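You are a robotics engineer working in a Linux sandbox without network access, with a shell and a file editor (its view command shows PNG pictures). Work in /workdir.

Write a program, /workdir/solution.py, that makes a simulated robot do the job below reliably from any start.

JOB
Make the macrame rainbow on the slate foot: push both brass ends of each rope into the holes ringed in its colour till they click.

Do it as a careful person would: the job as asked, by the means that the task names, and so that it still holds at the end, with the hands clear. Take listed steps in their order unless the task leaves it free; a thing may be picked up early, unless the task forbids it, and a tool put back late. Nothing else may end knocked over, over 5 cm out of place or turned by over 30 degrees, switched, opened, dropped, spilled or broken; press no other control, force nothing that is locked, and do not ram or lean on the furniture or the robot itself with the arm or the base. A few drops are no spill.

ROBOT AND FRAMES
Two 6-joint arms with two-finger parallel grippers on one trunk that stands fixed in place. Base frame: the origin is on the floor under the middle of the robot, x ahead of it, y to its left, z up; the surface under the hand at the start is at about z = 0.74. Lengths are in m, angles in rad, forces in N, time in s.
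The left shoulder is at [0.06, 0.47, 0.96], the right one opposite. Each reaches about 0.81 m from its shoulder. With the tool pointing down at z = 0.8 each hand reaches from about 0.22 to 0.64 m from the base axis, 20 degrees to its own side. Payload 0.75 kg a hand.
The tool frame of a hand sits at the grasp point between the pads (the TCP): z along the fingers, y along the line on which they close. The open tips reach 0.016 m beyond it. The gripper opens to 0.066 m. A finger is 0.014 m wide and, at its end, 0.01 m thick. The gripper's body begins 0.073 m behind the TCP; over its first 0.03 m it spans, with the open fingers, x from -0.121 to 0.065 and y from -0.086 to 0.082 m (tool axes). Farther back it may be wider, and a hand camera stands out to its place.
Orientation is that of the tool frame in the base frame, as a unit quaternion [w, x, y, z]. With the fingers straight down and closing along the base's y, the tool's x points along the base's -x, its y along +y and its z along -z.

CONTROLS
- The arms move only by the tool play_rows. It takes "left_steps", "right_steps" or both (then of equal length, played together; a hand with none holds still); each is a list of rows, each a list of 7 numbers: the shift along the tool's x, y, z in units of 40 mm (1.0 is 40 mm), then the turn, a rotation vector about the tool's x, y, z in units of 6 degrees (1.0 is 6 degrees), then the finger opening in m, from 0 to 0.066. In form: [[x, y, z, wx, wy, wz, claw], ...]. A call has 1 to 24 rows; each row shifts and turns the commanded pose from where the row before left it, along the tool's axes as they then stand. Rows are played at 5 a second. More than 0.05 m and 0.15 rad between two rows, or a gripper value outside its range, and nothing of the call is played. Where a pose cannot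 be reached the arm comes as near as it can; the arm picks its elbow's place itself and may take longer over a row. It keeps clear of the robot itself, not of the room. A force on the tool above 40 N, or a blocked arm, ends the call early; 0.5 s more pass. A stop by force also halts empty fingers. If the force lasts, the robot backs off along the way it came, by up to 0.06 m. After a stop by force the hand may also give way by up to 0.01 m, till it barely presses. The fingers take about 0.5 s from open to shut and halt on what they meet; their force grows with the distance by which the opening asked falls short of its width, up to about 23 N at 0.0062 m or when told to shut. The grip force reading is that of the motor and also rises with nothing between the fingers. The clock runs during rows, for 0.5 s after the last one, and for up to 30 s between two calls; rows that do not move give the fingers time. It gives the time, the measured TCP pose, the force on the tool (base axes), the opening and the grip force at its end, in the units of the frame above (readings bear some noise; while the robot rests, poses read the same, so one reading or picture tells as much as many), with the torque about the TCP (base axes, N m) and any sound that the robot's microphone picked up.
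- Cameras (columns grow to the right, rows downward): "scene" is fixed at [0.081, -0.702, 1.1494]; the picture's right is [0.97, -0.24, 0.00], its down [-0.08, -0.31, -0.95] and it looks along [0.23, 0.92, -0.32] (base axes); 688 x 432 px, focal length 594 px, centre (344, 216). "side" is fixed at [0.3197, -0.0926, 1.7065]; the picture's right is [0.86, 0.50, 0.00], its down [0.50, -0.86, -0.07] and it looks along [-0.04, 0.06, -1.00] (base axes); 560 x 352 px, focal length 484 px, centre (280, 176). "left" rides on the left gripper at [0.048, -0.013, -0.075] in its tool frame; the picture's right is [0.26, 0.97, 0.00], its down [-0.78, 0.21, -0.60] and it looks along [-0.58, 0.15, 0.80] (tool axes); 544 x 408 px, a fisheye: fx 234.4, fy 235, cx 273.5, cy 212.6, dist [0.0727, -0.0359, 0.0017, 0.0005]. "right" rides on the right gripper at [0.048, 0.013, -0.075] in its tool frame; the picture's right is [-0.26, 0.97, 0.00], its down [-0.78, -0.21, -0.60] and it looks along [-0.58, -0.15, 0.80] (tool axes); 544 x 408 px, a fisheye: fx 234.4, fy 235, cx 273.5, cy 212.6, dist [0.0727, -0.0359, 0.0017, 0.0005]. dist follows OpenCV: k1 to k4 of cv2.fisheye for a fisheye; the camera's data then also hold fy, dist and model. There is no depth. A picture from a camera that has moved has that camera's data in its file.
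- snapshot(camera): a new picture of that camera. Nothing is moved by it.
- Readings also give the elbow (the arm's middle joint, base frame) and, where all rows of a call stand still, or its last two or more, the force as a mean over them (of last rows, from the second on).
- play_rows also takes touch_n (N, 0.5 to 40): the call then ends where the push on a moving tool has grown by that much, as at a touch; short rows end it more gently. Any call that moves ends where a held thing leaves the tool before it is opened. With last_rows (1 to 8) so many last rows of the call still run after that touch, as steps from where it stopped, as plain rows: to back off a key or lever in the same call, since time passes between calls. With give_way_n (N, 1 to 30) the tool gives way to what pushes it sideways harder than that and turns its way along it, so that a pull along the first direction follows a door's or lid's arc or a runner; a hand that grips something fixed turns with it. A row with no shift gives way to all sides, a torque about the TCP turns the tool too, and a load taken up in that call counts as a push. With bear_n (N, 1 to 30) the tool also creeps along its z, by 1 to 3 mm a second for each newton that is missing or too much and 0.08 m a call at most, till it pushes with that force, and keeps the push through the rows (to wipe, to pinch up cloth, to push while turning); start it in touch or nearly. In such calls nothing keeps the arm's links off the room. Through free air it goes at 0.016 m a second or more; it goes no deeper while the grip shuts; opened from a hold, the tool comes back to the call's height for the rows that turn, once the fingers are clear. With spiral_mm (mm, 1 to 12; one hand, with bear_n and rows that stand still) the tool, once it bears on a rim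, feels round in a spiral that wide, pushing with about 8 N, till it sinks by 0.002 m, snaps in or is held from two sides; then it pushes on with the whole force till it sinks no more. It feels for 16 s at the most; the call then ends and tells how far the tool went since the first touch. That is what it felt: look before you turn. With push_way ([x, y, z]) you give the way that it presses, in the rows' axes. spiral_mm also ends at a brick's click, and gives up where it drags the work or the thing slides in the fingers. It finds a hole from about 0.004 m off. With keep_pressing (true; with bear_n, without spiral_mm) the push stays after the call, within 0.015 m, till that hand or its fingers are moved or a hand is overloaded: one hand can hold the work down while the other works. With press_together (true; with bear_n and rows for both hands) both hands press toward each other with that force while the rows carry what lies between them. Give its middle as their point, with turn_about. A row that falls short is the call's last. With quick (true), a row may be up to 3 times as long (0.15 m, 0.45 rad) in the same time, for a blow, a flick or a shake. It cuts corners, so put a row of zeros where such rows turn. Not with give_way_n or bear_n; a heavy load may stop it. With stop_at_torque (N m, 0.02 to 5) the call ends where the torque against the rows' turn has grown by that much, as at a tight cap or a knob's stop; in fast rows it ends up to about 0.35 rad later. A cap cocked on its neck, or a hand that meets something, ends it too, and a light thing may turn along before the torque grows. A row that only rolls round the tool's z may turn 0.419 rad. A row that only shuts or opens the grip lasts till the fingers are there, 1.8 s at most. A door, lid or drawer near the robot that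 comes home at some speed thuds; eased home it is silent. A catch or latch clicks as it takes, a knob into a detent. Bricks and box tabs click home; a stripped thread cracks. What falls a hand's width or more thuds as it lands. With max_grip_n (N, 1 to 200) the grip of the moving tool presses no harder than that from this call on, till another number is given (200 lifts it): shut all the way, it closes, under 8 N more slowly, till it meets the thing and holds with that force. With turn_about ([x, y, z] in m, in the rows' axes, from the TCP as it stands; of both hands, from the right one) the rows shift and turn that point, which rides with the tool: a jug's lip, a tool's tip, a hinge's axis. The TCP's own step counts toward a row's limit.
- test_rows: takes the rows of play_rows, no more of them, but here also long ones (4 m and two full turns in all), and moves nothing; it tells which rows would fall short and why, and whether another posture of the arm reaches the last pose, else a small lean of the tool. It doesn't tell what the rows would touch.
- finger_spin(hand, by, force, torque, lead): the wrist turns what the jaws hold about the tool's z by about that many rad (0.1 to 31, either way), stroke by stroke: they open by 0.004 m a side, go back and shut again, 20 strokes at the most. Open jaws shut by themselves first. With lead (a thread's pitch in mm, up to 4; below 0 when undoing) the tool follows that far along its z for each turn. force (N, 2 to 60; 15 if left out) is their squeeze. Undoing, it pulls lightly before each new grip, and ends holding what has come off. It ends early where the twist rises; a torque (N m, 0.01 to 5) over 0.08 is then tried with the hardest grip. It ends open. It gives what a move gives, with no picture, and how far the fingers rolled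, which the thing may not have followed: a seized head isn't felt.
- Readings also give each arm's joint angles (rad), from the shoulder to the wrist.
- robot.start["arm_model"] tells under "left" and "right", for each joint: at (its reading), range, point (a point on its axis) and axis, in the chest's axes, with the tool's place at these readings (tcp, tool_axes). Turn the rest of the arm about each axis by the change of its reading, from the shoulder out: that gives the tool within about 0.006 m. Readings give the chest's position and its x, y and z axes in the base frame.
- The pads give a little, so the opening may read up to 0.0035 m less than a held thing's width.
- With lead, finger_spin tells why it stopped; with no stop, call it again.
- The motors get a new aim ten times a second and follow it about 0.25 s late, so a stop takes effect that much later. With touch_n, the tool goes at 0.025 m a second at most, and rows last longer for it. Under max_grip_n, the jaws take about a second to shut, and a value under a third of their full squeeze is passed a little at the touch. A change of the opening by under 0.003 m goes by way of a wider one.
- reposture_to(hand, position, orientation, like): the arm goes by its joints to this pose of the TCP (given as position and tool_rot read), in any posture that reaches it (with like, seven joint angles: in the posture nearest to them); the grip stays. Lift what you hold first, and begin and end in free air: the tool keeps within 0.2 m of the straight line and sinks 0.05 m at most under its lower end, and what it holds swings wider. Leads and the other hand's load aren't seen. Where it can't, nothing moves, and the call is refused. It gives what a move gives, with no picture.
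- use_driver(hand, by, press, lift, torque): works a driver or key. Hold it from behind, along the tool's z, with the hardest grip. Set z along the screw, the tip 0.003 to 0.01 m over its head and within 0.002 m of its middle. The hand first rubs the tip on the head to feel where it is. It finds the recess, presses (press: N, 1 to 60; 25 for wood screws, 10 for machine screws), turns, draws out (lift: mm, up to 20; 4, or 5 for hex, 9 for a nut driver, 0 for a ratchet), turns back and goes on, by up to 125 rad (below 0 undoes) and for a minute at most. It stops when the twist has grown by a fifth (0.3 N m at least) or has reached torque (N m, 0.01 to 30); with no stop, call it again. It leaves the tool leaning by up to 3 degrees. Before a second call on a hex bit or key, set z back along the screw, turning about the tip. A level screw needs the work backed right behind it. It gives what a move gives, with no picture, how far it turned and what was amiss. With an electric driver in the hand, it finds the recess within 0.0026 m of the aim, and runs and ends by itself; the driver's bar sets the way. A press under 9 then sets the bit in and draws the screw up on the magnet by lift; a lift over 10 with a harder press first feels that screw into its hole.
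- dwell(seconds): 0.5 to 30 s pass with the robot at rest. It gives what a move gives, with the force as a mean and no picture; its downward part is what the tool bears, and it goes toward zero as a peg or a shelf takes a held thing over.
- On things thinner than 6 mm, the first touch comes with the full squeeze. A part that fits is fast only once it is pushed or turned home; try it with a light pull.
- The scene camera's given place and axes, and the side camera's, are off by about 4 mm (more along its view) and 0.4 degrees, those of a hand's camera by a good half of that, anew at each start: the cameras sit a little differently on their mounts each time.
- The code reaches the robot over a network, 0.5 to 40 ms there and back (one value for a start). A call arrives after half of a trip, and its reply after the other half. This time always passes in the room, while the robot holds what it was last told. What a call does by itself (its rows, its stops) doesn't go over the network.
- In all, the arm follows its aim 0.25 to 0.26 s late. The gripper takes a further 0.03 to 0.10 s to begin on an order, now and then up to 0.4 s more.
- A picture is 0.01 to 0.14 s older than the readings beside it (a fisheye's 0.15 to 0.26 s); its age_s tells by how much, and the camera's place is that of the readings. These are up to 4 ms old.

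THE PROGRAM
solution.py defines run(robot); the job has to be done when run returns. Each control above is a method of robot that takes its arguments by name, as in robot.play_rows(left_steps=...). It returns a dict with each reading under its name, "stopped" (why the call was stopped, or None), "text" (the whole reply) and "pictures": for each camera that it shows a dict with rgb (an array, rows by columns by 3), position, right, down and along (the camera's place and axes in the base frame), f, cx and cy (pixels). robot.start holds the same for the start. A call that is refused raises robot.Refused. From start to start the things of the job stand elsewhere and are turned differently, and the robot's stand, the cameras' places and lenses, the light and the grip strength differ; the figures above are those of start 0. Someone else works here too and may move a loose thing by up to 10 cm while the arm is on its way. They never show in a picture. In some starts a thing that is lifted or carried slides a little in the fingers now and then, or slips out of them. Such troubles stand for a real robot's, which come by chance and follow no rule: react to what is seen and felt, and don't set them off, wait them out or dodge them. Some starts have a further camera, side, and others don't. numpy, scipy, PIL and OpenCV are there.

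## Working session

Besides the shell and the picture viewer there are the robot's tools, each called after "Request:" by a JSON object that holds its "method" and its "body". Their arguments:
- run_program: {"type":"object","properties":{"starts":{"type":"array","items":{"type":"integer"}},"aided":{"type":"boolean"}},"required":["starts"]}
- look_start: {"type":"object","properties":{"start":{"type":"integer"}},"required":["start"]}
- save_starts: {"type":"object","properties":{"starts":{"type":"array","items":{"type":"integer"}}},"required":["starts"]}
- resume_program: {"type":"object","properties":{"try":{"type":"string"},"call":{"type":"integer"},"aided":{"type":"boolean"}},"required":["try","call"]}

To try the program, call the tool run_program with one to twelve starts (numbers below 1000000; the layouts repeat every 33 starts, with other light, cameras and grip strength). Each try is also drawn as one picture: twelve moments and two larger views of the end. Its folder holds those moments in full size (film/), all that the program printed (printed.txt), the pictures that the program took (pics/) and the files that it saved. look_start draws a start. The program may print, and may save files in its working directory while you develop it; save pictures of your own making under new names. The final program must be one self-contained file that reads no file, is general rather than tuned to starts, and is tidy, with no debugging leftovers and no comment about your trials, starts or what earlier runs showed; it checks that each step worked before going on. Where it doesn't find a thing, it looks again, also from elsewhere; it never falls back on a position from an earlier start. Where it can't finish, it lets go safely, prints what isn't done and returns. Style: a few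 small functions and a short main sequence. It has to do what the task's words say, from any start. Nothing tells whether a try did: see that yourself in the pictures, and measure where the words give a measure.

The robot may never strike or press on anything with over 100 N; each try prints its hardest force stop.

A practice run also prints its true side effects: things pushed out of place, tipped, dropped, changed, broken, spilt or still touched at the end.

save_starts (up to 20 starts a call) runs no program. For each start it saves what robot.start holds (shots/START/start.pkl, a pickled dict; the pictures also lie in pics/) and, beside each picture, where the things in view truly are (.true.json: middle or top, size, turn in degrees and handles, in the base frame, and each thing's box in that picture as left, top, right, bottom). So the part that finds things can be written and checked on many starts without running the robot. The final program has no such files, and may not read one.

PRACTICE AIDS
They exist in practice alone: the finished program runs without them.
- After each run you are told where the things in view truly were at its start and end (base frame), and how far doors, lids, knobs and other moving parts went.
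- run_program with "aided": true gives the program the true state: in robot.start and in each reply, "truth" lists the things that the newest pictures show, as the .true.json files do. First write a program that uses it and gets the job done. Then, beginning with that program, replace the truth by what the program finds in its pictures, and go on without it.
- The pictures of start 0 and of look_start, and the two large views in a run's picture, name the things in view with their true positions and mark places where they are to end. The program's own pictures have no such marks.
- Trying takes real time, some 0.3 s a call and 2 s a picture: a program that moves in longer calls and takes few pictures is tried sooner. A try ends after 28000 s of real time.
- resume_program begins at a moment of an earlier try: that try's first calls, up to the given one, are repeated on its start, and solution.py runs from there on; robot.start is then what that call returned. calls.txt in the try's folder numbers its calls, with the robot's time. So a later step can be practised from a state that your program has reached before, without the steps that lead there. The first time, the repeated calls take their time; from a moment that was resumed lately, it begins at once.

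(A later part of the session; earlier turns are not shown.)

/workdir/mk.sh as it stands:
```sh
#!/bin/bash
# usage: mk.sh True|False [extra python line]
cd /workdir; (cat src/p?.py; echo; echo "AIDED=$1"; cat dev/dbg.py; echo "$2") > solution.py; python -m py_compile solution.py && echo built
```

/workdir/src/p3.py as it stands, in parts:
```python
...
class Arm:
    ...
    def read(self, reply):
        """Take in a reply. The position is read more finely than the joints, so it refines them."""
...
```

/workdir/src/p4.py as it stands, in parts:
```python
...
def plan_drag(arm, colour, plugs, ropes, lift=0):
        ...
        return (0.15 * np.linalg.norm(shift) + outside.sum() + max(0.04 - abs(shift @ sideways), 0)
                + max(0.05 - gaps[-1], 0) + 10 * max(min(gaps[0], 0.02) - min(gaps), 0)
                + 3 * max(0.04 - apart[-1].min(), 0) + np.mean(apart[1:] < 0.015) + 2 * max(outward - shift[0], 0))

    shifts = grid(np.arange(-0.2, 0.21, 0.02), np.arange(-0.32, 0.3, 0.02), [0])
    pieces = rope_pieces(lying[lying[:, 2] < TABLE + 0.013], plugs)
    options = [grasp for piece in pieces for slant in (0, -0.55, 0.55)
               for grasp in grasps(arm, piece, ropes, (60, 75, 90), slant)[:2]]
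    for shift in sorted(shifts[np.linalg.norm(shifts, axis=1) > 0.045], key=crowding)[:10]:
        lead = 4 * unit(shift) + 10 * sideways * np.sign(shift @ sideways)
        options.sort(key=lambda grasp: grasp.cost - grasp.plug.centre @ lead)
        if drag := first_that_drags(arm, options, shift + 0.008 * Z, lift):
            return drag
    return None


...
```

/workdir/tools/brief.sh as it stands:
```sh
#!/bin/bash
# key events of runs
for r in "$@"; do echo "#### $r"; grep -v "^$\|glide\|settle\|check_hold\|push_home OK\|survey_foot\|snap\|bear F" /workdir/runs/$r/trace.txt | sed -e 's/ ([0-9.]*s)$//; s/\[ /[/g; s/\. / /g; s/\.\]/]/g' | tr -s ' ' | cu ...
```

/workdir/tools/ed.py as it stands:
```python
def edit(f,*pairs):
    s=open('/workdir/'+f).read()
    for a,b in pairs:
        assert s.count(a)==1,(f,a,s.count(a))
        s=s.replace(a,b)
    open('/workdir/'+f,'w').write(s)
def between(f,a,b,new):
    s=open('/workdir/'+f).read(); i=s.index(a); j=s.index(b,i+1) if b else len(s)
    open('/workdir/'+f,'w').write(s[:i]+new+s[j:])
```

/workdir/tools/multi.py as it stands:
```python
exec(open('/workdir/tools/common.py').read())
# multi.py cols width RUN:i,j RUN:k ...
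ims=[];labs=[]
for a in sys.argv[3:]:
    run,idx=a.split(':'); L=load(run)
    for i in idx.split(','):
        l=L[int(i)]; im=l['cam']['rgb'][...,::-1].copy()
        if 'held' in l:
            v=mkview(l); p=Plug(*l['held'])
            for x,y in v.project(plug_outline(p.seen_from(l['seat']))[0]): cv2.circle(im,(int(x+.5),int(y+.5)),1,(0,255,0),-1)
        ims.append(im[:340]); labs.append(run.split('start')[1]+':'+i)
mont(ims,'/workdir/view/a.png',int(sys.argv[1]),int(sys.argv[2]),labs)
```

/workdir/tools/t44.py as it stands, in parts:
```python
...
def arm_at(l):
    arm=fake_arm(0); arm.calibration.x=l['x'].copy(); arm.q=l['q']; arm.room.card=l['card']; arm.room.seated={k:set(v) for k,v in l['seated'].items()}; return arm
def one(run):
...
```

```bash
cd /workdir; python tools/multi.py 4 480 034_start49:13,14,19,20 034_start16:13,14,19,20 034_start34:7,12,13,17 034_start67:12,14,19,21; tools/brief.sh 034_start49 | head -24;  tools/brief.sh 034_start67 | head -24
```

```text
#### 034_start49
[31 27s v9] loose_ends red 0.66@[229 -43 755][0.6 0.8 -0.2] 0.53@[199 -20 756][0.5 0.8 -0.3]
[39 35s v11] loose_ends red 0.76@[230 -43 753][0.6 0.7 -0.3]
[39 35s v11] plan_grasp none
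[39 35s v11] plan_drag cost 1.11 at [230 -43 748] (foot [-262 93 -24]) ax [-0.94 -0.34 0 ] z [-0.25 -0.07 -0.97] op 0.038 y-0.0 wrist 1 shift [120 -280 8] n2
[54 69s v11] drag_clear done
[74 85s v17] loose_ends red 0.88@[357 -322 748][1 0.1 -0 ]
[74 85s v17] plan_grasp none
[74 85s v17] plan_drag cost 0.00 at [357 -322 748] (foot [-205 -208 -24]) ax [1 0.09 0 ] z [0 -0.01 -1 ] op 0.029 y0.0 wrist 1 shift [60 -40 8] n2
[89 117s v17] drag_clear done
[112 138s v23] loose_ends red 0.89@[259 -185 749][-0 1 0] 0.88@[418 -364 748][1 -0 -0]
[112 138s v23] plan_grasp cost 0.17 at [418 -364 748] (foot [-156 -264 -24]) ax [1 -0.01 -0.03] z [0.57 -0.02 -0.82] op 0.029 y-0.0 wrist 1
[116 145s v24] refine_plug moved [-0.2 -0.5 -0.6] score 0.96 close 0.95
[121 151s v25] sidestep 0.1 score 0.98
[128 160s v26] pick_up held [4.1 -0.1 13.9] ang 56 fit 0.35 w 0.0144
[130 162s v27] bends_left False
[143 180s v28] carry_first heading -0 side 1
[160 201s v31] enter_hole probe -1.7 depth 3.6 tip [-0.8 92.3 -3.6]
[163 217s v31] press True depth 15.6
[180 235s v34] loose_ends red 0.81@[444 -39 761][-0.7 -0.1 -0.7]
[180 235s v34] plan_grasp cost 0.61 at [444 -39 761] (foot [-54 45 -11]) ax [-0.71 -0.06 -0.71] z [0.28 0.07 -0.96] op 0.029 y-0.0 wrist 1
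[183 239s v35] refine_plug moved [-0 -0 0.1] score 0.91 close 0.92
[186 243s v36] sidestep -0.5 score 0.95
[193 251s v37] pick_up held [4.9 0 15.2] ang 56 fit 0.47 w 0.0142
#### 034_start67
[5 6s v1] FOOT MOVED [0.4354 -0.1375 -0.1385] [0.4373 -0.1499 -0.1286]
[31 27s v9] loose_ends red 0.51@[193 -157 749][0.4 0.9 0 ]
[39 34s v11] loose_ends red 0.66@[231 -172 752][0.4 0.9 -0.1] 0.61@[195 -156 754][0.4 0.9 -0.2]
[39 34s v11] plan_grasp none
[39 34s v11] plan_drag cost 2.03 at [231 -172 748] (foot [-219 -45 -24]) ax [-0.84 -0.55 0 ] z [-0.25 -0.09 -0.96] op 0.038 y0.0 wrist 1 shift [140 -180 8] n2
red rope: something is in the fingers' way
[51 59s v11] recover opening 0.066
[72 76s v17] loose_ends red 0.73@[233 -173 749][0.4 0.9 -0 ] 0.58@[198 -157 751][0.3 0.9 -0.1]
[77 81s v18] loose_ends red 0.85@[233 -173 749][0.4 0.9 -0 ] 0.71@[198 -157 754][0.3 0.9 -0.3]
[77 81s v18] plan_grasp none
[77 81s v18] plan_drag cost 2.31 at [197 -301 748] (foot [-238 -176 -24]) ax [-0.9 -0.44 0 ] z [-0.46 -0.19 -0.87] op 0.038 y-0.0 wrist 1 shift [120 -180 8] n2
[90 113s v18] drag_clear done
[112 132s v24] loose_ends red 0.83@[408 -390 748][0.8 0.6 -0 ] 0.83@[270 -296 748][0.1 1 -0 ]
[112 132s v24] plan_grasp cost 0.37 at [270 -296 748] (foot [-166 -163 -24]) ax [0.06 1 -0.03] z [0.03 0.44 -0.9 ] op 0.021 y-3.5 wrist 1
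[116 139s v25] refine_plug moved [0.4 -0.2 0.2] score 0.91 close 0.95
[118 141s v26] sidestep 0.9 score 0.97
[123 146s v27] pick_up held [5.2 0 12.4] ang 56 fit 0.55 w 0.0143
[125 149s v28] bends_left True
[138 165s v29] carry_first heading 0 side -1
[147 176s v31] enter_hole probe -1.7 depth 3.3 tip [ 0.9 -92.2 -3.3]
[148 181s v31] press True depth 14.4
[166 201s v34] loose_ends red 0.69@[437 -208 788][-0.8 -0.1 -0.5]
[173 208s v36] loose_ends red 0.75@[436 -208 788][-0.9 -0.1 -0.5]
```

View /workdir/view/a.png

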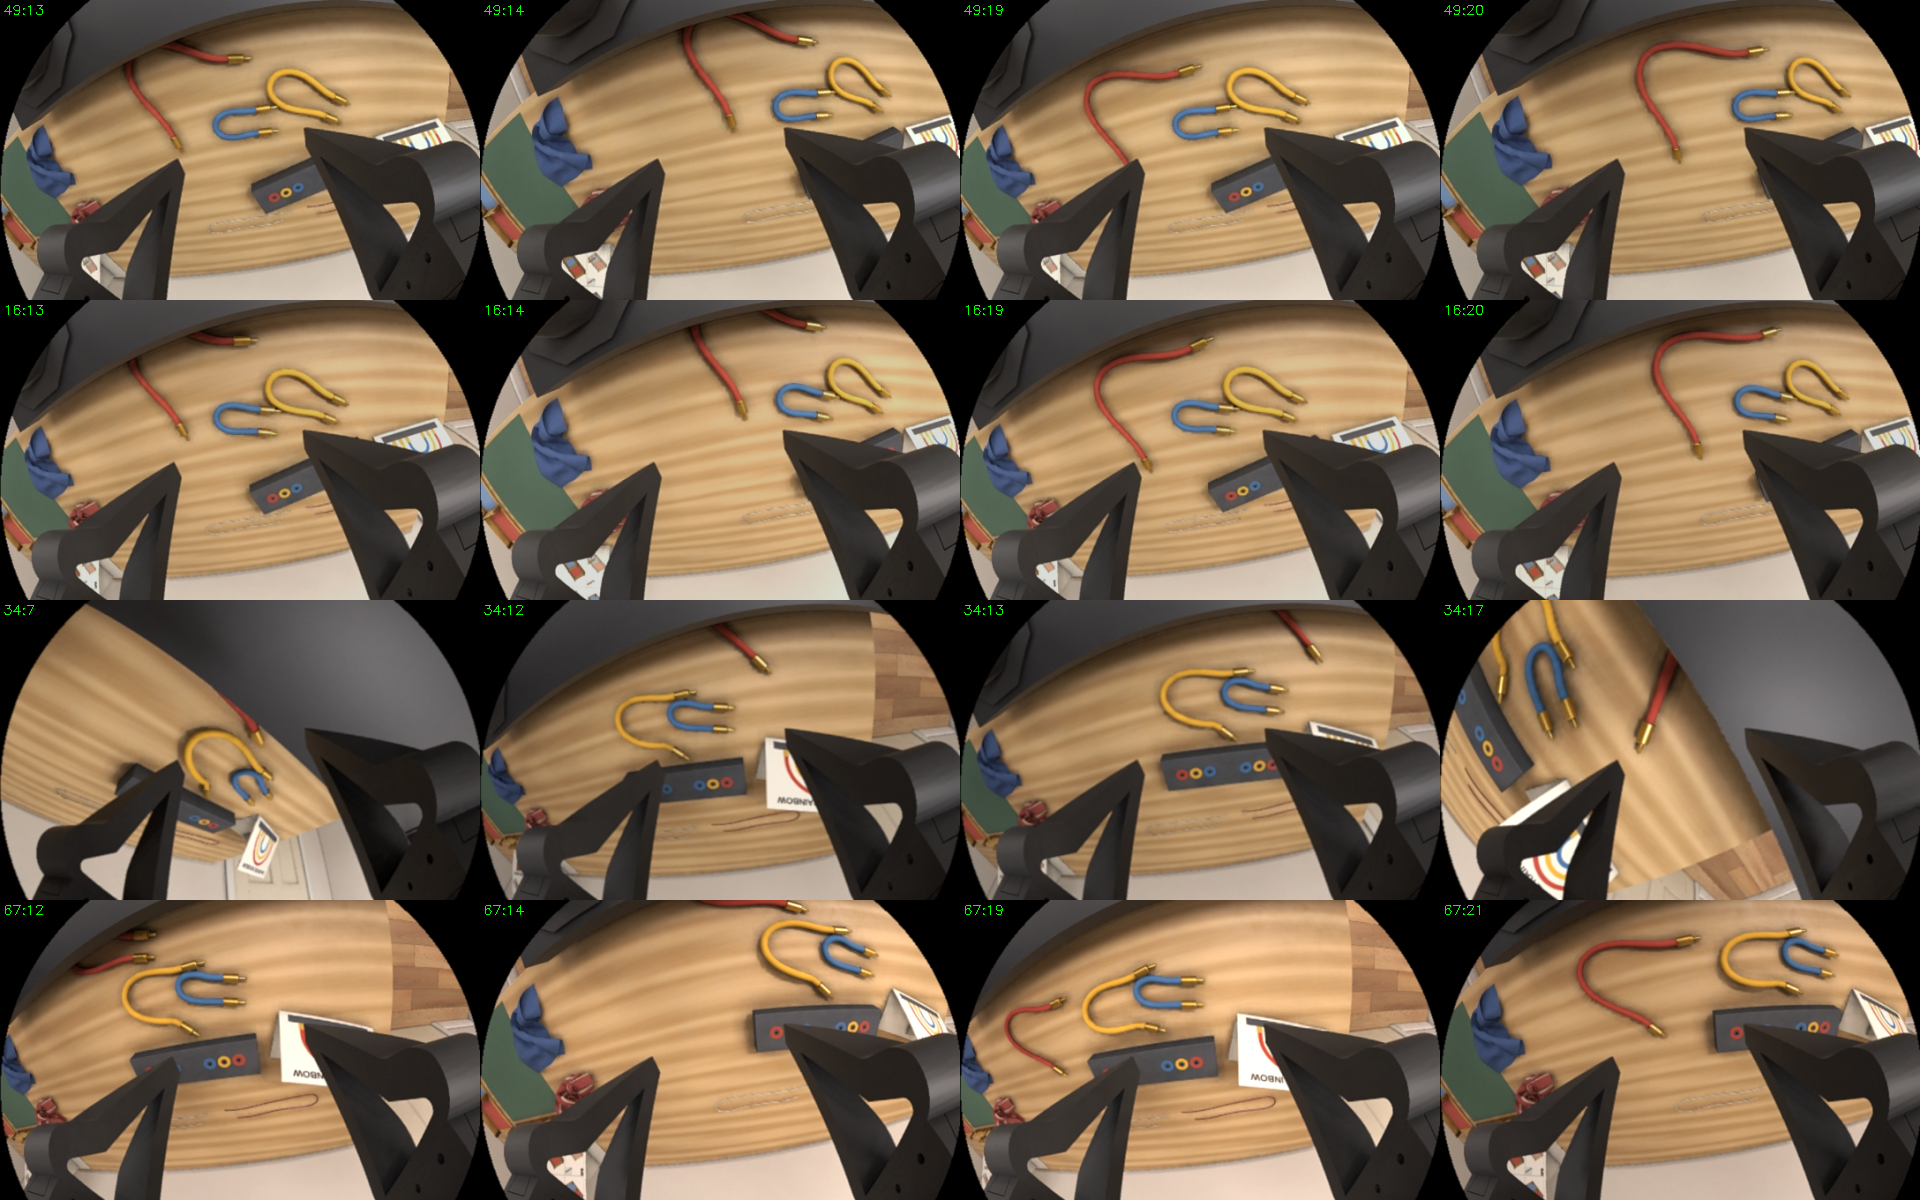

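```bash
cd /workdir; sed -i 's/key=crowding)\[:10\]:/key=crowding)[:60]:/' src/p4.py;  OMP_NUM_THREADS=1 python tools/t44.py 034_start34 033_start33 | sed -e 's/ ax \[[^]]*\]//; s/ z \[[^]]*\]//' | paste - - - | tr -s ' ' | cut -c1-250; tools/brief.sh 034_start33 | head -130
```

```text
034_start34 v11 red	 OLD cost 2.90 at [ 233. -173. 748.] op 0.021 y3.5 wrist 1 shift [ 40. 220. 8.] n2 (9.4s)	 NEW cost 1.81 at [ 221. -203. 747.] op 0.038 roll 0 w1 shift [ 140. -180. 8.] (5.7s)
034_start34 v17 red	 OLD cost 0.01 at [263. 46. 748.] op 0.029 y0.0 wrist 1 shift [60. 0. 8.] n2 (3.2s)	 NEW cost 0.05 at [263. 46. 747.] op 0.029 roll 2 w1 shift [60. 0. 8.] (3.1s)
034_start34 v29 red	 OLD cost 1.07 at [240. 21. 748.] op 0.038 y0.0 wrist 1 shift [20. 60. 8.] n2 (3.4s)	 NEW cost 1.07 at [240. 21. 747.] op 0.038 roll 3 w1 shift [20. 60. 8.] (4.7s)
034_start34 v35 red	 OLD cost 0.03 at [260. 72. 748.] op 0.029 y0.0 wrist 1 shift [ -0. -60. 8.] n2 (2.8s)	 NEW cost 0.15 at [322. 67. 747.] op 0.029 roll 3 w1 shift [ 40. -60. 8.] (4.3s)
034_start34 v47 red	 OLD cost 0.60 at [292. 10. 748.] op 0.038 y0.0 wrist 1 shift [20. 60. 8.] n2 (4.1s)	 NEW cost 1.38 at [232. 23. 747.] op 0.038 roll 2 w1 shift [40. 80. 8.] (4.8s)
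034_start34 v53 red	 OLD cost 1.41 at [228. 67. 748.] op 0.038 y-0.0 wrist 1 shift [40. 40. 8.] n2 (3.4s)	 NEW cost 1.41 at [228. 67. 747.] op 0.038 roll 2 w1 shift [40. 40. 8.] (4.0s)
034_start34 v65 red	 OLD cost 3.39 at [213. 80. 748.] op 0.038 y0.0 wrist 1 shift [ 60. -60. 8.] n2 (5.4s)	 NEW cost 1.37 at [249. 73. 747.] op 0.038 roll 3 w1 shift [ 60. -60. 8.] (2.5s)
034_start34 v71 red	 OLD cost 0.51 at [264. 9. 748.] op 0.038 y0.0 wrist 1 shift [60. 20. 8.] n2 (3.4s)	 NEW cost 0.44 at [264. 9. 747.] op 0.038 roll 2 w1 shift [60. 20. 8.] (3.1s)
034_start34 v83 red	 OLD cost 0.99 at [252. 32. 748.] op 0.038 y0.0 wrist 1 shift [40. 40. 8.] n2 (3.1s)	 NEW cost 0.55 at [252. 32. 747.] op 0.038 roll 3 w1 shift [ 80. -40. 8.] (2.5s)
034_start34 v89 red	 OLD cost 0.48 at [275. 70. 748.] op 0.038 y0.0 wrist 1 shift [ 40. -40. 8.] n2 (3.3s)	 NEW cost 0.82 at [248. 61. 747.] op 0.029 roll 1 w1 shift [60. 0. 8.] (3.9s)
034_start34 v101 red	 OLD cost 0.60 at [268. 36. 748.] op 0.038 y0.0 wrist 1 shift [40. 40. 8.] n2 (3.8s)	 NEW cost 0.26 at [268. 36. 747.] op 0.029 roll 4 w1 shift [40. 40. 8.] (3.3s)
034_start34 v107 red	 OLD cost 0.17 at [323. 68. 748.] op 0.029 y0.0 wrist 1 shift [ 20. -60. 8.] n2 (3.2s)	 NEW cost 0.21 at [323. 68. 747.] op 0.029 roll 4 w1 shift [ 20. -60. 8.] (4.3s)
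034_start34 v119 red	 OLD cost 1.00 at [256. 19. 748.] op 0.029 y0.0 wrist 1 shift [40. 40. 8.] n2 (3.4s)	 NEW cost 0.11 at [256. 19. 747.] op 0.029 roll 3 w1 shift [ 80. -20. 8.] (3.4s)
034_start34 v125 red	 OLD cost 0.67 at [322. 55. 748.] op 0.038 y-0.0 wrist 1 shift [ 20. -60. 8.] n2 (4.6s)	 NEW cost 0.00 at [322. 55. 747.] op 0.029 roll 1 w1 shift [ 20. -60. 8.] (3.6s)
034_start34 v137 red	 OLD cost 0.99 at [252. -4. 748.] op 0.038 y0.0 wrist 1 shift [40. 80. 8.] n2 (3.3s)	 NEW cost 0.96 at [252. -4. 747.] op 0.038 roll 3 w1 shift [40. 80. 8.] (3.7s)
034_start34 v143 red	 OLD cost 1.04 at [252. 68. 748.] op 0.029 y0.0 wrist 1 shift [ 20. -60. 8.] n2 (2.6s)	 NEW cost 1.80 at [252. 69. 747.] op 0.038 roll 11 w1 shift [60. 0. 8.] (4.2s)
034_start34 v149 red	 OLD cost 1.27 at [227. 63. 748.] op 0.029 y-0.0 wrist 1 shift [ 20. -60. 8.] n2 (3.2s)	 NEW cost 0.43 at [252. 69. 747.] op 0.029 roll 6 w1 shift [60. 0. 8.] (5.6s)
034_start34 v155 red	 OLD cost 1.91 at [228. 16. 748.] op 0.038 y-0.0 wrist 1 shift [20. 60. 8.] n2 (3.3s)	 NEW cost 0.70 at [272. 20. 747.] op 0.038 roll 2 w1 shift [20. 60. 8.] (5.9s)
034_start34 v167 red	 OLD cost 0.55 at [312. 52. 748.] op 0.038 y0.0 wrist 1 shift [ 40. -40. 8.] n2 (3.3s)	 NEW cost 0.68 at [312. 52. 747.] op 0.029 roll 2 w1 shift [ 60. -60. 8.] (6.1s)
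034_start34 v173 red	 OLD cost 1.60 at [240. 44. 748.] op 0.038 y0.0 wrist 1 shift [40. 40. 8.] n2 (2.3s)	 NEW cost 1.25 at [240. 44. 747.] op 0.038 roll 3 w1 shift [60. 20. 8.] (3.7s)
034_start34 v185 red	 OLD cost 0.84 at [312. 72. 748.] op 0.038 y-0.0 wrist 1 shift [ 20. -60. 8.] n2 (2.6s)	 NEW cost 1.03 at [312. 72. 747.] op 0.029 roll 3 w1 shift [ 40. -80. 8.] (3.1s)
034_start34 v191 red	 OLD cost 3.20 at [228. 53. 748.] op 0.038 y-0.0 wrist 1 shift [60. 40. 8.] n2 (3.1s)	 NEW cost 1.21 at [204. 60. 747.] op 0.021 roll 2 w1 shift [ 80. -40. 8.] (3.1s)
034_start34 v203 red	 OLD cost 0.65 at [281. 84. 748.] op 0.038 y0.0 wrist 1 shift [ 40. -60. 8.] n2 (3.1s)	 NEW cost 1.28 at [281. 84. 747.] op 0.038 roll 8 w1 shift [ 60. -80. 8.] (3.7s)
034_start34 v209 red	 OLD cost 1.53 at [272. 36. 748.] op 0.038 y-0.0 wrist 1 shift [40. 40. 8.] n2 (3.1s)	 NEW cost 0.08 at [272. 36. 747.] op 0.029 roll 3 w1 shift [ 80. -40. 8.] (3.1s)
033_start33 v17 yellow	 OLD cost 1.05 at [241. 56. 748.] op 0.021 y-3.5 wrist 1 shift [-40. 40. 8.] n3 (5.7s)	 NEW cost 0.04 at [285. 30. 747.] op 0.029 roll 1 w1 shift [ 140. -320. 8.] (7.6s)
033_start33 v30 yellow	 OLD cost 1.88 at [251. -20. 748.] op 0.021 y3.5 wrist 1 shift [40. 80. 8.] n3 (3.6s)	 NEW cost 0.22 at [285. 31. 747.] op 0.029 roll 1 w1 shift [ 140. -320. 8.] (9.5s)
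033_start33 v42 yellow	 OLD cost 4.81 at [303. 76. 748.] op 0.021 y3.5 wrist -1 shift [60. 80. 8.] n3 (2.5s)	 NEW cost 5.56 at [249. 12. 747.] op 0.038 roll 4 w1 shift [60. 80. 8.] (4.7s)
033_start33 v56 yellow	 OLD cost 3.15 at [236. 15. 748.] op 0.020 y0.0 wrist 1 shift [20. 80. 8.] n3 (3.0s)	 NEW cost 3.39 at [235. 15. 747.] op 0.020 roll 10 w1 shift [20. 80. 8.] (5.5s)
033_start33 v70 yellow	 OLD cost 4.80 at [282. 100. 748.] op 0.020 y-0.0 wrist -1 shift [40. 80. 8.] n3 (2.6s)	 NEW cost 5.98 at [242. 21. 747.] op 0.038 roll 9 w1 shift [ 60. 100. 8.] (4.9s)
033_start33 v83 yellow	 OLD none (2.3s)	 NEW cost 6.75 at [235. 54. 747.] op 0.038 roll 14 w1 shift [-0. 60. 8.] (3.5s)
#### 034_start33
[31 27s v9] loose_ends red 0.61@[251 -21 747][-0 1 0] 0.50@[185 -15 747][-0.1 1 -0.1]
[39 35s v11] loose_ends red 0.60@[187 -16 754][-0.2 0.9 -0.2] 0.55@[251 -21 747][-0 1 0]
[39 35s v11] plan_grasp cost 2.40 at [187 -16 754] (foot [-312 -31 -18]) ax [-0.25 0.94 -0.24] z [-0.6 0.14 -0.79] op 0.020 y0.0 wrist 1
[39 35s v11] rope_in_the_way yellow
[58 54s v17] loose_ends yellow 0.93@[287 31 748][0.5 0.9 -0 ] 0.87@[241 56 749][0.4 0.9 -0 ]
[58 54s v17] plan_drag cost 3.69 at [196 -68 748] (foot [-288 -79 -24]) ax [-0.87 0.5 0 ] z [-0.53 0.09 -0.85] op 0.020 y-0.0 wrist 1 shift [40 120 8] n3
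red rope: something is in the fingers' way
[72 81s v17] recover opening 0.066
[91 96s v23] loose_ends red 0.71@[188 -12 749][-0 1 -0] 0.56@[250 -18 749][0 1 -0]
[94 100s v24] loose_ends red 0.73@[188 -12 748][-0 1 -0] 0.58@[250 -19 749][0 1 -0]
[94 100s v24] plan_grasp cost 2.33 at [250 -19 749] (foot [-250 -16 -23]) ax [0.02 1 -0.01] z [-0.23 0.47 -0.86] op 0.021 y-3.5 wrist 1
[94 100s v24] rope_in_the_way yellow
[113 119s v30] loose_ends yellow 0.87@[282 27 748][0.5 0.9 -0 ] 0.83@[242 55 749][0.4 0.9 -0 ]
[113 119s v30] plan_drag cost 0.18 at [282 27 748] (foot [-232 37 -24]) ax [-0.5 -0.86 0 ] z [0.01 -0.01 -1 ] op 0.029 y0.0 wrist 1 shift [140 -320 8] n3
[129 158s v30] drag_clear done
[150 176s v36] loose_ends red 0.80@[302 -171 749][-0.8 0.6 0 ]
[150 176s v36] plan_grasp cost 0.41 at [302 -171 749] (foot [-158 -148 -23]) ax [-0.77 0.64 0.01] z [-0.48 0.36 -0.8 ] op 0.029 y-0.0 wrist 1
[154 182s v37] refine_plug moved [-0 0 -0.1] score 0.91 close 0.95
[160 190s v38] sidestep 0.8 score 0.84
[168 200s v39] pick_up held [1.6 0 14.2] ang 51 fit 0.56 w 0.0152
[170 202s v40] bends_left False
[183 218s v41] carry_first heading 20 side 1
[196 235s v43] enter_hole probe -1.7 depth 4.2 tip [1.1 92.2 -4.2]
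[197 240s v43] press True depth 17.5
[214 259s v46] loose_ends red 0.78@[461 0 759][-0.7 0.4 -0.6]
[214 259s v46] plan_grasp cost 0.51 at [461 0 759] (foot [-53 61 -13]) ax [-0.66 0.38 -0.65] z [0.3 0.16 -0.94] op 0.029 y0.0 wrist 1
[217 262s v47] refine_plug moved [-0.3 -0.2 0.4] score 0.90 close 0.91
[221 268s v48] sidestep -0.3 score 0.95
[226 274s v49] pick_up held [3.7 -0 14.3] ang 60 fit 0.62 w 0.0145
[233 281s v49] carry_second heading 0
[246 299s v51] enter_hole probe -1.7 depth 6.5 tip [-0.2 -92.1 -6.5]
[247 304s v51] press True depth 21.7
[260 318s v53] inspect {'red': {1, -1}, 'yellow': set(), 'blue': set()}
[282 336s v59] loose_ends yellow 0.91@[354 -252 748][0.2 1 0 ] 0.84@[324 -242 752][0.1 1 -0.3]
[282 336s v59] plan_grasp cost 0.08 at [324 -242 752] (foot [-116 -210 -20]) ax [0.14 0.95 -0.27] z [-0.03 0.22 -0.97] op 0.029 y-0.0 wrist 1
[289 347s v60] refine_plug moved [0.2 -0.1 -0.1] score 0.85 close 0.80
[293 352s v61] sidestep 0.9 score 0.79
[300 360s v62] pick_up held [4.6 0 10 ] ang 56 fit 0.58 w 0.0146
[302 362s v63] bends_left True
[316 378s v64] carry_first heading 0 side -1
[329 395s v66] enter_hole probe -1.7 depth 4.9 tip [ 1.3 -63.9 -4.9]
[330 401s v66] press True depth 17.5
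[353 429s v69] loose_ends yellow 0.84@[500 -104 799][-0.2 0.3 -0.9]
[353 429s v69] plan_grasp cost 1.87 at [500 -104 799] (foot [14 -28 27]) ax [-0.23 0.31 -0.92] z [0.65 -0.19 -0.74] op 0.021 y-3.5 wrist 1
[356 433s v70] refine_plug moved [-0.4 0.1 -0.1] score 0.93 close 0.92
[359 436s v71] sidestep -0.3 score 0.74
yellow rope: the grip is too shallow
[378 465s v72] recover opening 0.066
[397 484s v76] loose_ends yellow 0.84@[472 -108 794][-0.6 0.2 -0.8]
[397 484s v76] plan_grasp cost 2.55 at [472 -108 794] (foot [-12 -40 22]) ax [-0.59 0.18 -0.79] z [0.26 -0.41 -0.88] op 0.021 y-3.5 wrist 1
[403 493s v77] refine_plug moved [0.4 0.3 -0.3] score 0.84 close 0.77
[407 498s v78] sidestep 0.0 score 0.01
yellow rope: something is in the fingers' way
[416 510s v78] recover opening 0.030
[432 525s v82] loose_ends yellow 0.81@[476 -110 790][-0.7 0.2 -0.7]
[432 525s v82] plan_grasp cost 4.78 at [476 -110 790] (foot [-7 -41 18]) ax [-0.69 0.18 -0.7 ] z [0.18 -0.33 -0.93] op 0.021 y-3.5 wrist 1
[432 525s v82] plan_rehang cost 1.36 at [476 -110 790] (foot [-7 -41 18]) ax [-0.69 0.18 -0.7 ] z [0.83 -0.35 -0.42] op 0.021 y-3.5 wrist 1 shift [-41 54.7 9.4]
[445 551s v82] drag_clear done
[460 564s v86] loose_ends yellow 0.66@[466 -118 795][-0.5 -0 -0.9]
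[466 570s v88] loose_ends yellow 0.69@[466 -118 795][-0.5 -0 -0.9]
[466 570s v88] plan_grasp cost 3.31 at [466 -118 795] (foot [-15 -51 23]) ax [-0.51 -0.03 -0.86] z [0.44 -0.42 -0.79] op 0.021 y-3.5 wrist 1
[472 580s v89] refine_plug moved [0 0.2 -1.1] score 0.69 close 0.69
[479 589s v90] sidestep 0.5 score 0.72
yellow rope: the fingers closed on nothing, or on the wrong thing
[491 606s v90] recover opening 0.066
[505 621s v93] loose_ends yellow 0.73@[470 -114 795][-0.7 0 -0.8]
[514 630s v95] loose_ends yellow 0.79@[470 -114 795][-0.6 0 -0.8]
[514 630s v95] plan_grasp cost 5.73 at [470 -114 795] (foot [-13 -47 23]) ax [-0.65 0.03 -0.76] z [0.26 -0.45 -0.86] op 0.021 y-3.5 wrist 1
[514 630s v95] plan_rehang cost 0.97 at [499 -115 829] (foot [16 -40 57]) ax [-0.65 0.03 -0.76] z [0.92 -0.2 -0.34] op 0.021 y-3.5 wrist 1 shift [-34 58.6 8 ]
yellow rope: the fingers closed on nothing, or on the wrong thing
[532 662s v95] recover opening 0.066
[551 681s v99] loose_ends yellow 0.78@[472 -114 792][-0.7 0.1 -0.7]
[551 681s v99] plan_grasp cost 7.09 at [472 -114 792] (foot [-11 -46 20]) ax [-0.66 0.07 -0.74] z [-0.37 0.85 -0.38] op 0.029 y-0.0 wrist 1
[551 681s v99] plan_rehang cost 1.88 at [491 -116 815] (foot [ 9 -42 43]) ax [-0.66 0.07 -0.74] z [0.82 -0.47 -0.32] op 0.021 y-3.5 wrist 1 shift [-35.9 58.8 8 ]
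yellow rope: the fingers closed on nothing, or on the wrong thing
[566 710s v99] recover opening 0.066
[581 723s v103] loose_ends yellow 0.76@[473 -110 792][-0.6 0.2 -0.8]
[581 723s v103] plan_grasp cost 5.01 at [473 -110 792] (foot [-11 -42 20]) ax [-0.58 0.23 -0.78] z [0.11 -0.34 -0.93] op 0.021 y-3.5 wrist 1
[581 723s v103] plan_rehang cost 2.35 at [473 -110 792] (foot [-11 -42 20]) ax [-0.58 0.23 -0.78] z [0.88 -0.35 -0.32] op 0.021 y-3.5 wrist 1 shift [-37.2 54.4 9.3]
[593 748s v103] drag_clear done
[608 761s v107] loose_ends yellow 0.65@[468 -116 793][-0.5 0 -0.8]
[614 767s v109] loose_ends yellow 0.69@[470 -115 792][-0.6 -0 -0.8]
[614 767s v109] plan_grasp cost 7.07 at [470 -115 792] (foot [-12 -48 20]) ax [-0.63 -0.02 -0.78] z [-0.45 0.79 -0.41] op 0.029 y-0.0 wrist 1
[621 779s v110] refine_plug moved [-0.7 -0.1 0.2] score 0.49 close 0.03
[629 790s v111] sidestep 0.0 score 0.00
yellow rope: something is in the fingers' way
[638 804s v111] recover opening 0.066
[652 818s v114] loose_ends yellow 0.74@[456 -126 793][-0.5 -0.4 -0.8]
[661 828s v116] loose_ends yellow 0.76@[456 -126 793][-0.5 -0.4 -0.8]
[661 828s v116] plan_grasp cost 2.69 at [456 -126 793] (foot [-22 -62 21]) ax [-0.51 -0.36 -0.78] z [0.51 -0.3 -0.8 ] op 0.020 y0.0 wrist 1
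[667 836s v117] refine_plug moved [2.2 0.5 -2.8] score 0.80 close 0.83
[670 841s v118] sidestep -0.5 score 0.83
[675 846s v119] pick_up held [1 0 13.2] ang 57 fit 0.30 w 0.0141
[680 851s v119] carry_second heading 8
[706 886s v123] enter_hole probe -1.7 depth 6.3 tip [0.3 63.8 -6.3]
[707 891s v123] press True depth 20.5
[720 906s v125] inspect {'red': {1, -1}, 'yellow': {1, -1}, 'blue': set()}
[738 920s v131] loose_ends blue 0.84@[336 25 750][0.2 1 -0.1] 0.81@[375 16 749][0.2 1 -0 ]
[738 920s v131] plan_grasp cost 0.14 at [336 25 750] (foot [-180 48 -22]) ax [0.24 0.97 -0.06] z [0.16 0.52 -0.84] op 0.029 y-0.0 wrist -1
[745 932s v132] refine_plug moved [-0.1 -0.1 -0.2] score 0.88 close 0.87
[748 936s v133] sidestep 0.4 score 0.85
[756 946s v134] pick_up held [3.6 0 13.1] ang 50 fit 0.56 w 0.0144
blue rope: the plug slipped out of the fingers
 [759 949.5 reposture_to] {'stopped': 'stopped (right hand): the held thing left the tool; the commanded pose is now the measured one', 'stopped (right hand)': 'the held 
[763 956s v135] recover opening 0.066
[784 975s v141] loose_ends blue 0.82@[375 13 750][0.3 0.9 -0.1] 0.81@[333 25 749][0.3 1 -0.1]
[784 975s v141] plan_grasp cost 0.00 at [375 13 750] (foot [-140 47 -22]) ax [0.32 0.94 -0.08] z [0.17 0.36 -0.92] op 0.029 y-0.0 wrist 1
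[789 984s v142] refine_plug moved [-0.1 -0.2 -0.2] score 0.86 close 0.85
[794 990s v143] sidestep 0.1 score 0.84
[805 1005s v144] pick_up held [4.2 -0 12.2] ang 57 fit 0.62 w 0.0148
 [806 1007.3 play_rows] {'stopped': 'stopped in row 8 (right hand): the held thing left the tool; the commanded pose is now the measured one', 'stopped in row 8 (right ha
blue rope: the arm fell short: stopped in row 8 (right hand): the held thing left the tool; the commanded pose is now the measured one
[812 1016s v144] recover opening 0.066
[831 1031s v150] loose_ends blue 0.81@[333 25 750][0.3 1 -0 ] 0.79@[374 12 749][0.3 1 -0 ]
[831 1031s v150] plan_grasp cost 1.22 at [333 25 750] (foot [-184 46 -22]) ax [0.29 0.96 -0.04] z [-0.05 0.47 -0.88] op 0.021 y3.5 wrist 1
[831 1031s v150] plan_drag cost 0.22 at [361 -40 748] (foot [-138 -7 -24]) ax [0.26 0.96 0 ] z [-0.04 0.01 -1 ] op 0.029 y-0.0 wrist 1 shift [40 -40 8] n2
[849 1069s v150] drag_clear done
[868 1084s v156] loose_ends blue 0.84@[345 -15 749][-0.1 1 0 ] 0.82@[411 -22 749][0.3 1 -0 ]
[868 1084s v156] plan_grasp cost 0.03 at [345 -15 749] (foot [-160 12 -23]) ax [-0.06 1 0.01] z [-0.05 0.47 -0.88] op 0.029 y0.0 wrist 1
[874 1093s v157] refine_plug moved [-0.1 -0.1 -0 ] score 0.92 close 0.94
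[877 1097s v158] sidestep 0.3 score 0.91
[883 1104s v159] pick_up held [3.3 0 13.4] ang 57 fit 0.58 w 0.0142
[885 1107s v160] bends_left True
[899 1122s v161] carry_first heading -0 side -1
[912 1140s v163] enter_hole probe -1.7 depth 7.1 tip [-0.4 -36.1 -7.1]
[913 1146s v163] press True depth 15.9
[939 1177s v167] loose_ends blue 0.90@[463 -55 788][-0.3 0.1 -1 ]
[939 1177s v167] plan_grasp cost 0.43 at [463 -55 788] (foot [-36 7 16]) ax [-0.28 0.13 -0.95] z [0.65 -0.24 -0.72] op 0.021 y-3.5 wrist 1
[942 1184s v168] refine_plug moved [0.2 0.1 -0 ] score 0.93 close 0.90
```

```bash
cd /workdir; cat > /tmp/e.py <<'E'
exec(open('/workdir/tools/ed.py').read())
edit('src/p4.py',
('''    for shift in sorted(shifts[np.linalg.norm(shifts, axis=1) > 0.045], key=crowding)[:60]:
''','''    shortest = np.clip(0.04 * len(arm.room.tried), 0.045, 0.22)  # where short shifts did not help, go farther
    for shift in sorted(shifts[np.linalg.norm(shifts, axis=1) > shortest], key=crowding)[:60]:
'''))
E
python /tmp/e.py; sed -i 's/; return arm$/; arm.room.tried=[np.eye(4)]*int(os.environ.get("N",0)); return arm/' tools/t44.py; N=4 OMP_NUM_THREADS=1 python tools/t44.py 034_start34 033_start33 | sed -e 's/ ax \[[^]]*\]//; s/ z \[[^]]*\]//' | paste - - - | tr -s ' ' | cut -c1-250 | sed 's/OLD.*NEW//'
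```

```text
034_start34 v11 red	  cost 1.81 at [ 221. -203. 747.] op 0.038 roll 0 w1 shift [ 140. -180. 8.] (4.9s)
034_start34 v17 red	  none (3.0s)
034_start34 v29 red	  none (4.2s)
034_start34 v35 red	  none (4.1s)
034_start34 v47 red	  none (6.1s)
034_start34 v53 red	  none (5.2s)
034_start34 v65 red	  none (3.1s)
034_start34 v71 red	  none (4.9s)
034_start34 v83 red	  none (3.5s)
034_start34 v89 red	  none (4.9s)
034_start34 v101 red	  none (6.9s)
034_start34 v107 red	  none (7.3s)
034_start34 v119 red	  none (5.2s)
034_start34 v125 red	  none (4.3s)
034_start34 v137 red	  none (5.5s)
034_start34 v143 red	  none (3.7s)
034_start34 v149 red	  none (4.6s)
034_start34 v155 red	  none (6.4s)
034_start34 v167 red	  none (5.3s)
034_start34 v173 red	  none (3.3s)
034_start34 v185 red	  none (4.7s)
034_start34 v191 red	  none (4.4s)
034_start34 v203 red	  none (4.8s)
034_start34 v209 red	  none (4.3s)
033_start33 v17 yellow	  cost 0.04 at [285. 30. 747.] op 0.029 roll 1 w1 shift [ 140. -320. 8.] (4.8s)
033_start33 v30 yellow	  cost 0.22 at [285. 31. 747.] op 0.029 roll 1 w1 shift [ 140. -320. 8.] (6.3s)
033_start33 v42 yellow	  none (8.9s)
033_start33 v56 yellow	  none (9.0s)
033_start33 v70 yellow	  none (8.2s)
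033_start33 v83 yellow	  none (7.1s)
```

```bash
cd /workdir; sed -i 's/key=crowding)\[:60\]:/key=crowding)[:200]:/' src/p4.py; N=4 OMP_NUM_THREADS=1 python tools/t44.py 034_start34 033_start33 | sed -e 's/ ax \[[^]]*\]//; s/ z \[[^]]*\]//' | paste - - - | tr -s ' ' | cut -c1-250 | sed 's/OLD.*NEW//'
```

```text
034_start34 v11 red	  cost 1.81 at [ 221. -203. 747.] op 0.038 roll 0 w1 shift [ 140. -180. 8.] (5.5s)
034_start34 v17 red	  cost 0.42 at [263. 46. 747.] op 0.038 roll 2 w1 shift [ 100. -180. 8.] (3.6s)
034_start34 v29 red	  cost 0.55 at [267. 29. 747.] op 0.038 roll 3 w1 shift [ 20. -320. 8.] (5.6s)
034_start34 v35 red	  cost 0.00 at [260. 72. 747.] op 0.029 roll 2 w1 shift [ 20. -160. 8.] (8.0s)
034_start34 v47 red	  cost 0.09 at [319. 5. 747.] op 0.029 roll 2 w1 shift [ 40. -320. 8.] (9.1s)
034_start34 v53 red	  cost 1.41 at [228. 67. 747.] op 0.038 roll 2 w1 shift [ 20. -320. 8.] (9.3s)
034_start34 v65 red	  cost 0.06 at [249. 73. 747.] op 0.029 roll 2 w1 shift [ 80. -140. 8.] (4.2s)
034_start34 v71 red	  cost 0.07 at [305. -4. 747.] op 0.029 roll 2 w1 shift [ 60. -320. 8.] (5.8s)
034_start34 v83 red	  cost 0.00 at [252. 32. 747.] op 0.029 roll 1 w1 shift [ 60. -300. 8.] (4.6s)
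034_start34 v89 red	  cost 0.41 at [275. 70. 747.] op 0.038 roll 1 w1 shift [ 40. -160. 8.] (6.9s)
034_start34 v101 red	  cost 0.26 at [268. 36. 747.] op 0.029 roll 4 w1 shift [ 40. -320. 8.] (5.8s)
034_start34 v107 red	  cost 0.11 at [256. 70. 747.] op 0.029 roll 1 w1 shift [ 20. -160. 8.] (5.7s)
034_start34 v119 red	  cost 0.09 at [256. 19. 747.] op 0.029 roll 2 w1 shift [ 60. -300. 8.] (4.7s)
034_start34 v125 red	  cost 1.05 at [244. 56. 747.] op 0.038 roll 2 w1 shift [ 20. -320. 8.] (4.8s)
034_start34 v137 red	  cost 0.14 at [252. -4. 747.] op 0.029 roll 2 w1 shift [ 60. -320. 8.] (4.8s)
034_start34 v143 red	  cost 0.25 at [252. 69. 747.] op 0.029 roll 1 w1 shift [ 40. -160. 8.] (3.9s)
034_start34 v149 red	  cost 0.43 at [252. 69. 747.] op 0.029 roll 6 w1 shift [ 60. -160. 8.] (4.8s)
034_start34 v155 red	  cost 0.21 at [272. 20. 747.] op 0.029 roll 1 w1 shift [ 20. -300. 8.] (6.1s)
034_start34 v167 red	  cost 0.06 at [256. 62. 747.] op 0.029 roll 2 w1 shift [ 60. -160. 8.] (5.7s)
034_start34 v173 red	  cost 0.49 at [282. 37. 747.] op 0.038 roll 2 w1 shift [ 60. -320. 8.] (3.2s)
034_start34 v185 red	  cost 0.65 at [264. 84. 747.] op 0.021 roll 3 w1 shift [ 60. -160. 8.] (4.0s)
034_start34 v191 red	  cost 0.15 at [256. 45. 747.] op 0.029 roll 3 w1 shift [ 40. -320. 8.] (5.0s)
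034_start34 v203 red	  cost 0.20 at [256. 89. 747.] op 0.029 roll 3 w1 shift [ 80. -140. 8.] (5.0s)
034_start34 v209 red	  cost 0.08 at [272. 36. 747.] op 0.029 roll 3 w1 shift [ 40. -320. 8.] (4.7s)
033_start33 v17 yellow	  cost 0.04 at [285. 30. 747.] op 0.029 roll 1 w1 shift [ 140. -320. 8.] (8.0s)
033_start33 v30 yellow	  cost 0.22 at [285. 31. 747.] op 0.029 roll 1 w1 shift [ 140. -320. 8.] (7.8s)
033_start33 v42 yellow	  cost 2.12 at [271. 36. 747.] op 0.020 roll 3 w1 shift [ 60. -320. 8.] (15.1s)
033_start33 v56 yellow	  cost 2.93 at [277. 88. 747.] op 0.021 roll 11 w1 shift [ 60. -300. 8.] (15.0s)
033_start33 v70 yellow	  cost 2.30 at [242. 21. 747.] op 0.020 roll 2 w1 shift [ 20. -320. 8.] (11.0s)
033_start33 v83 yellow	  cost 4.41 at [235. 54. 747.] op 0.020 roll 21 w1 shift [ 40. -320. 8.] (14.8s)
```

```bash
cd /workdir; cp -r src src_bak_035; ./mk.sh True "G['max']=20"
```

```text
built
```

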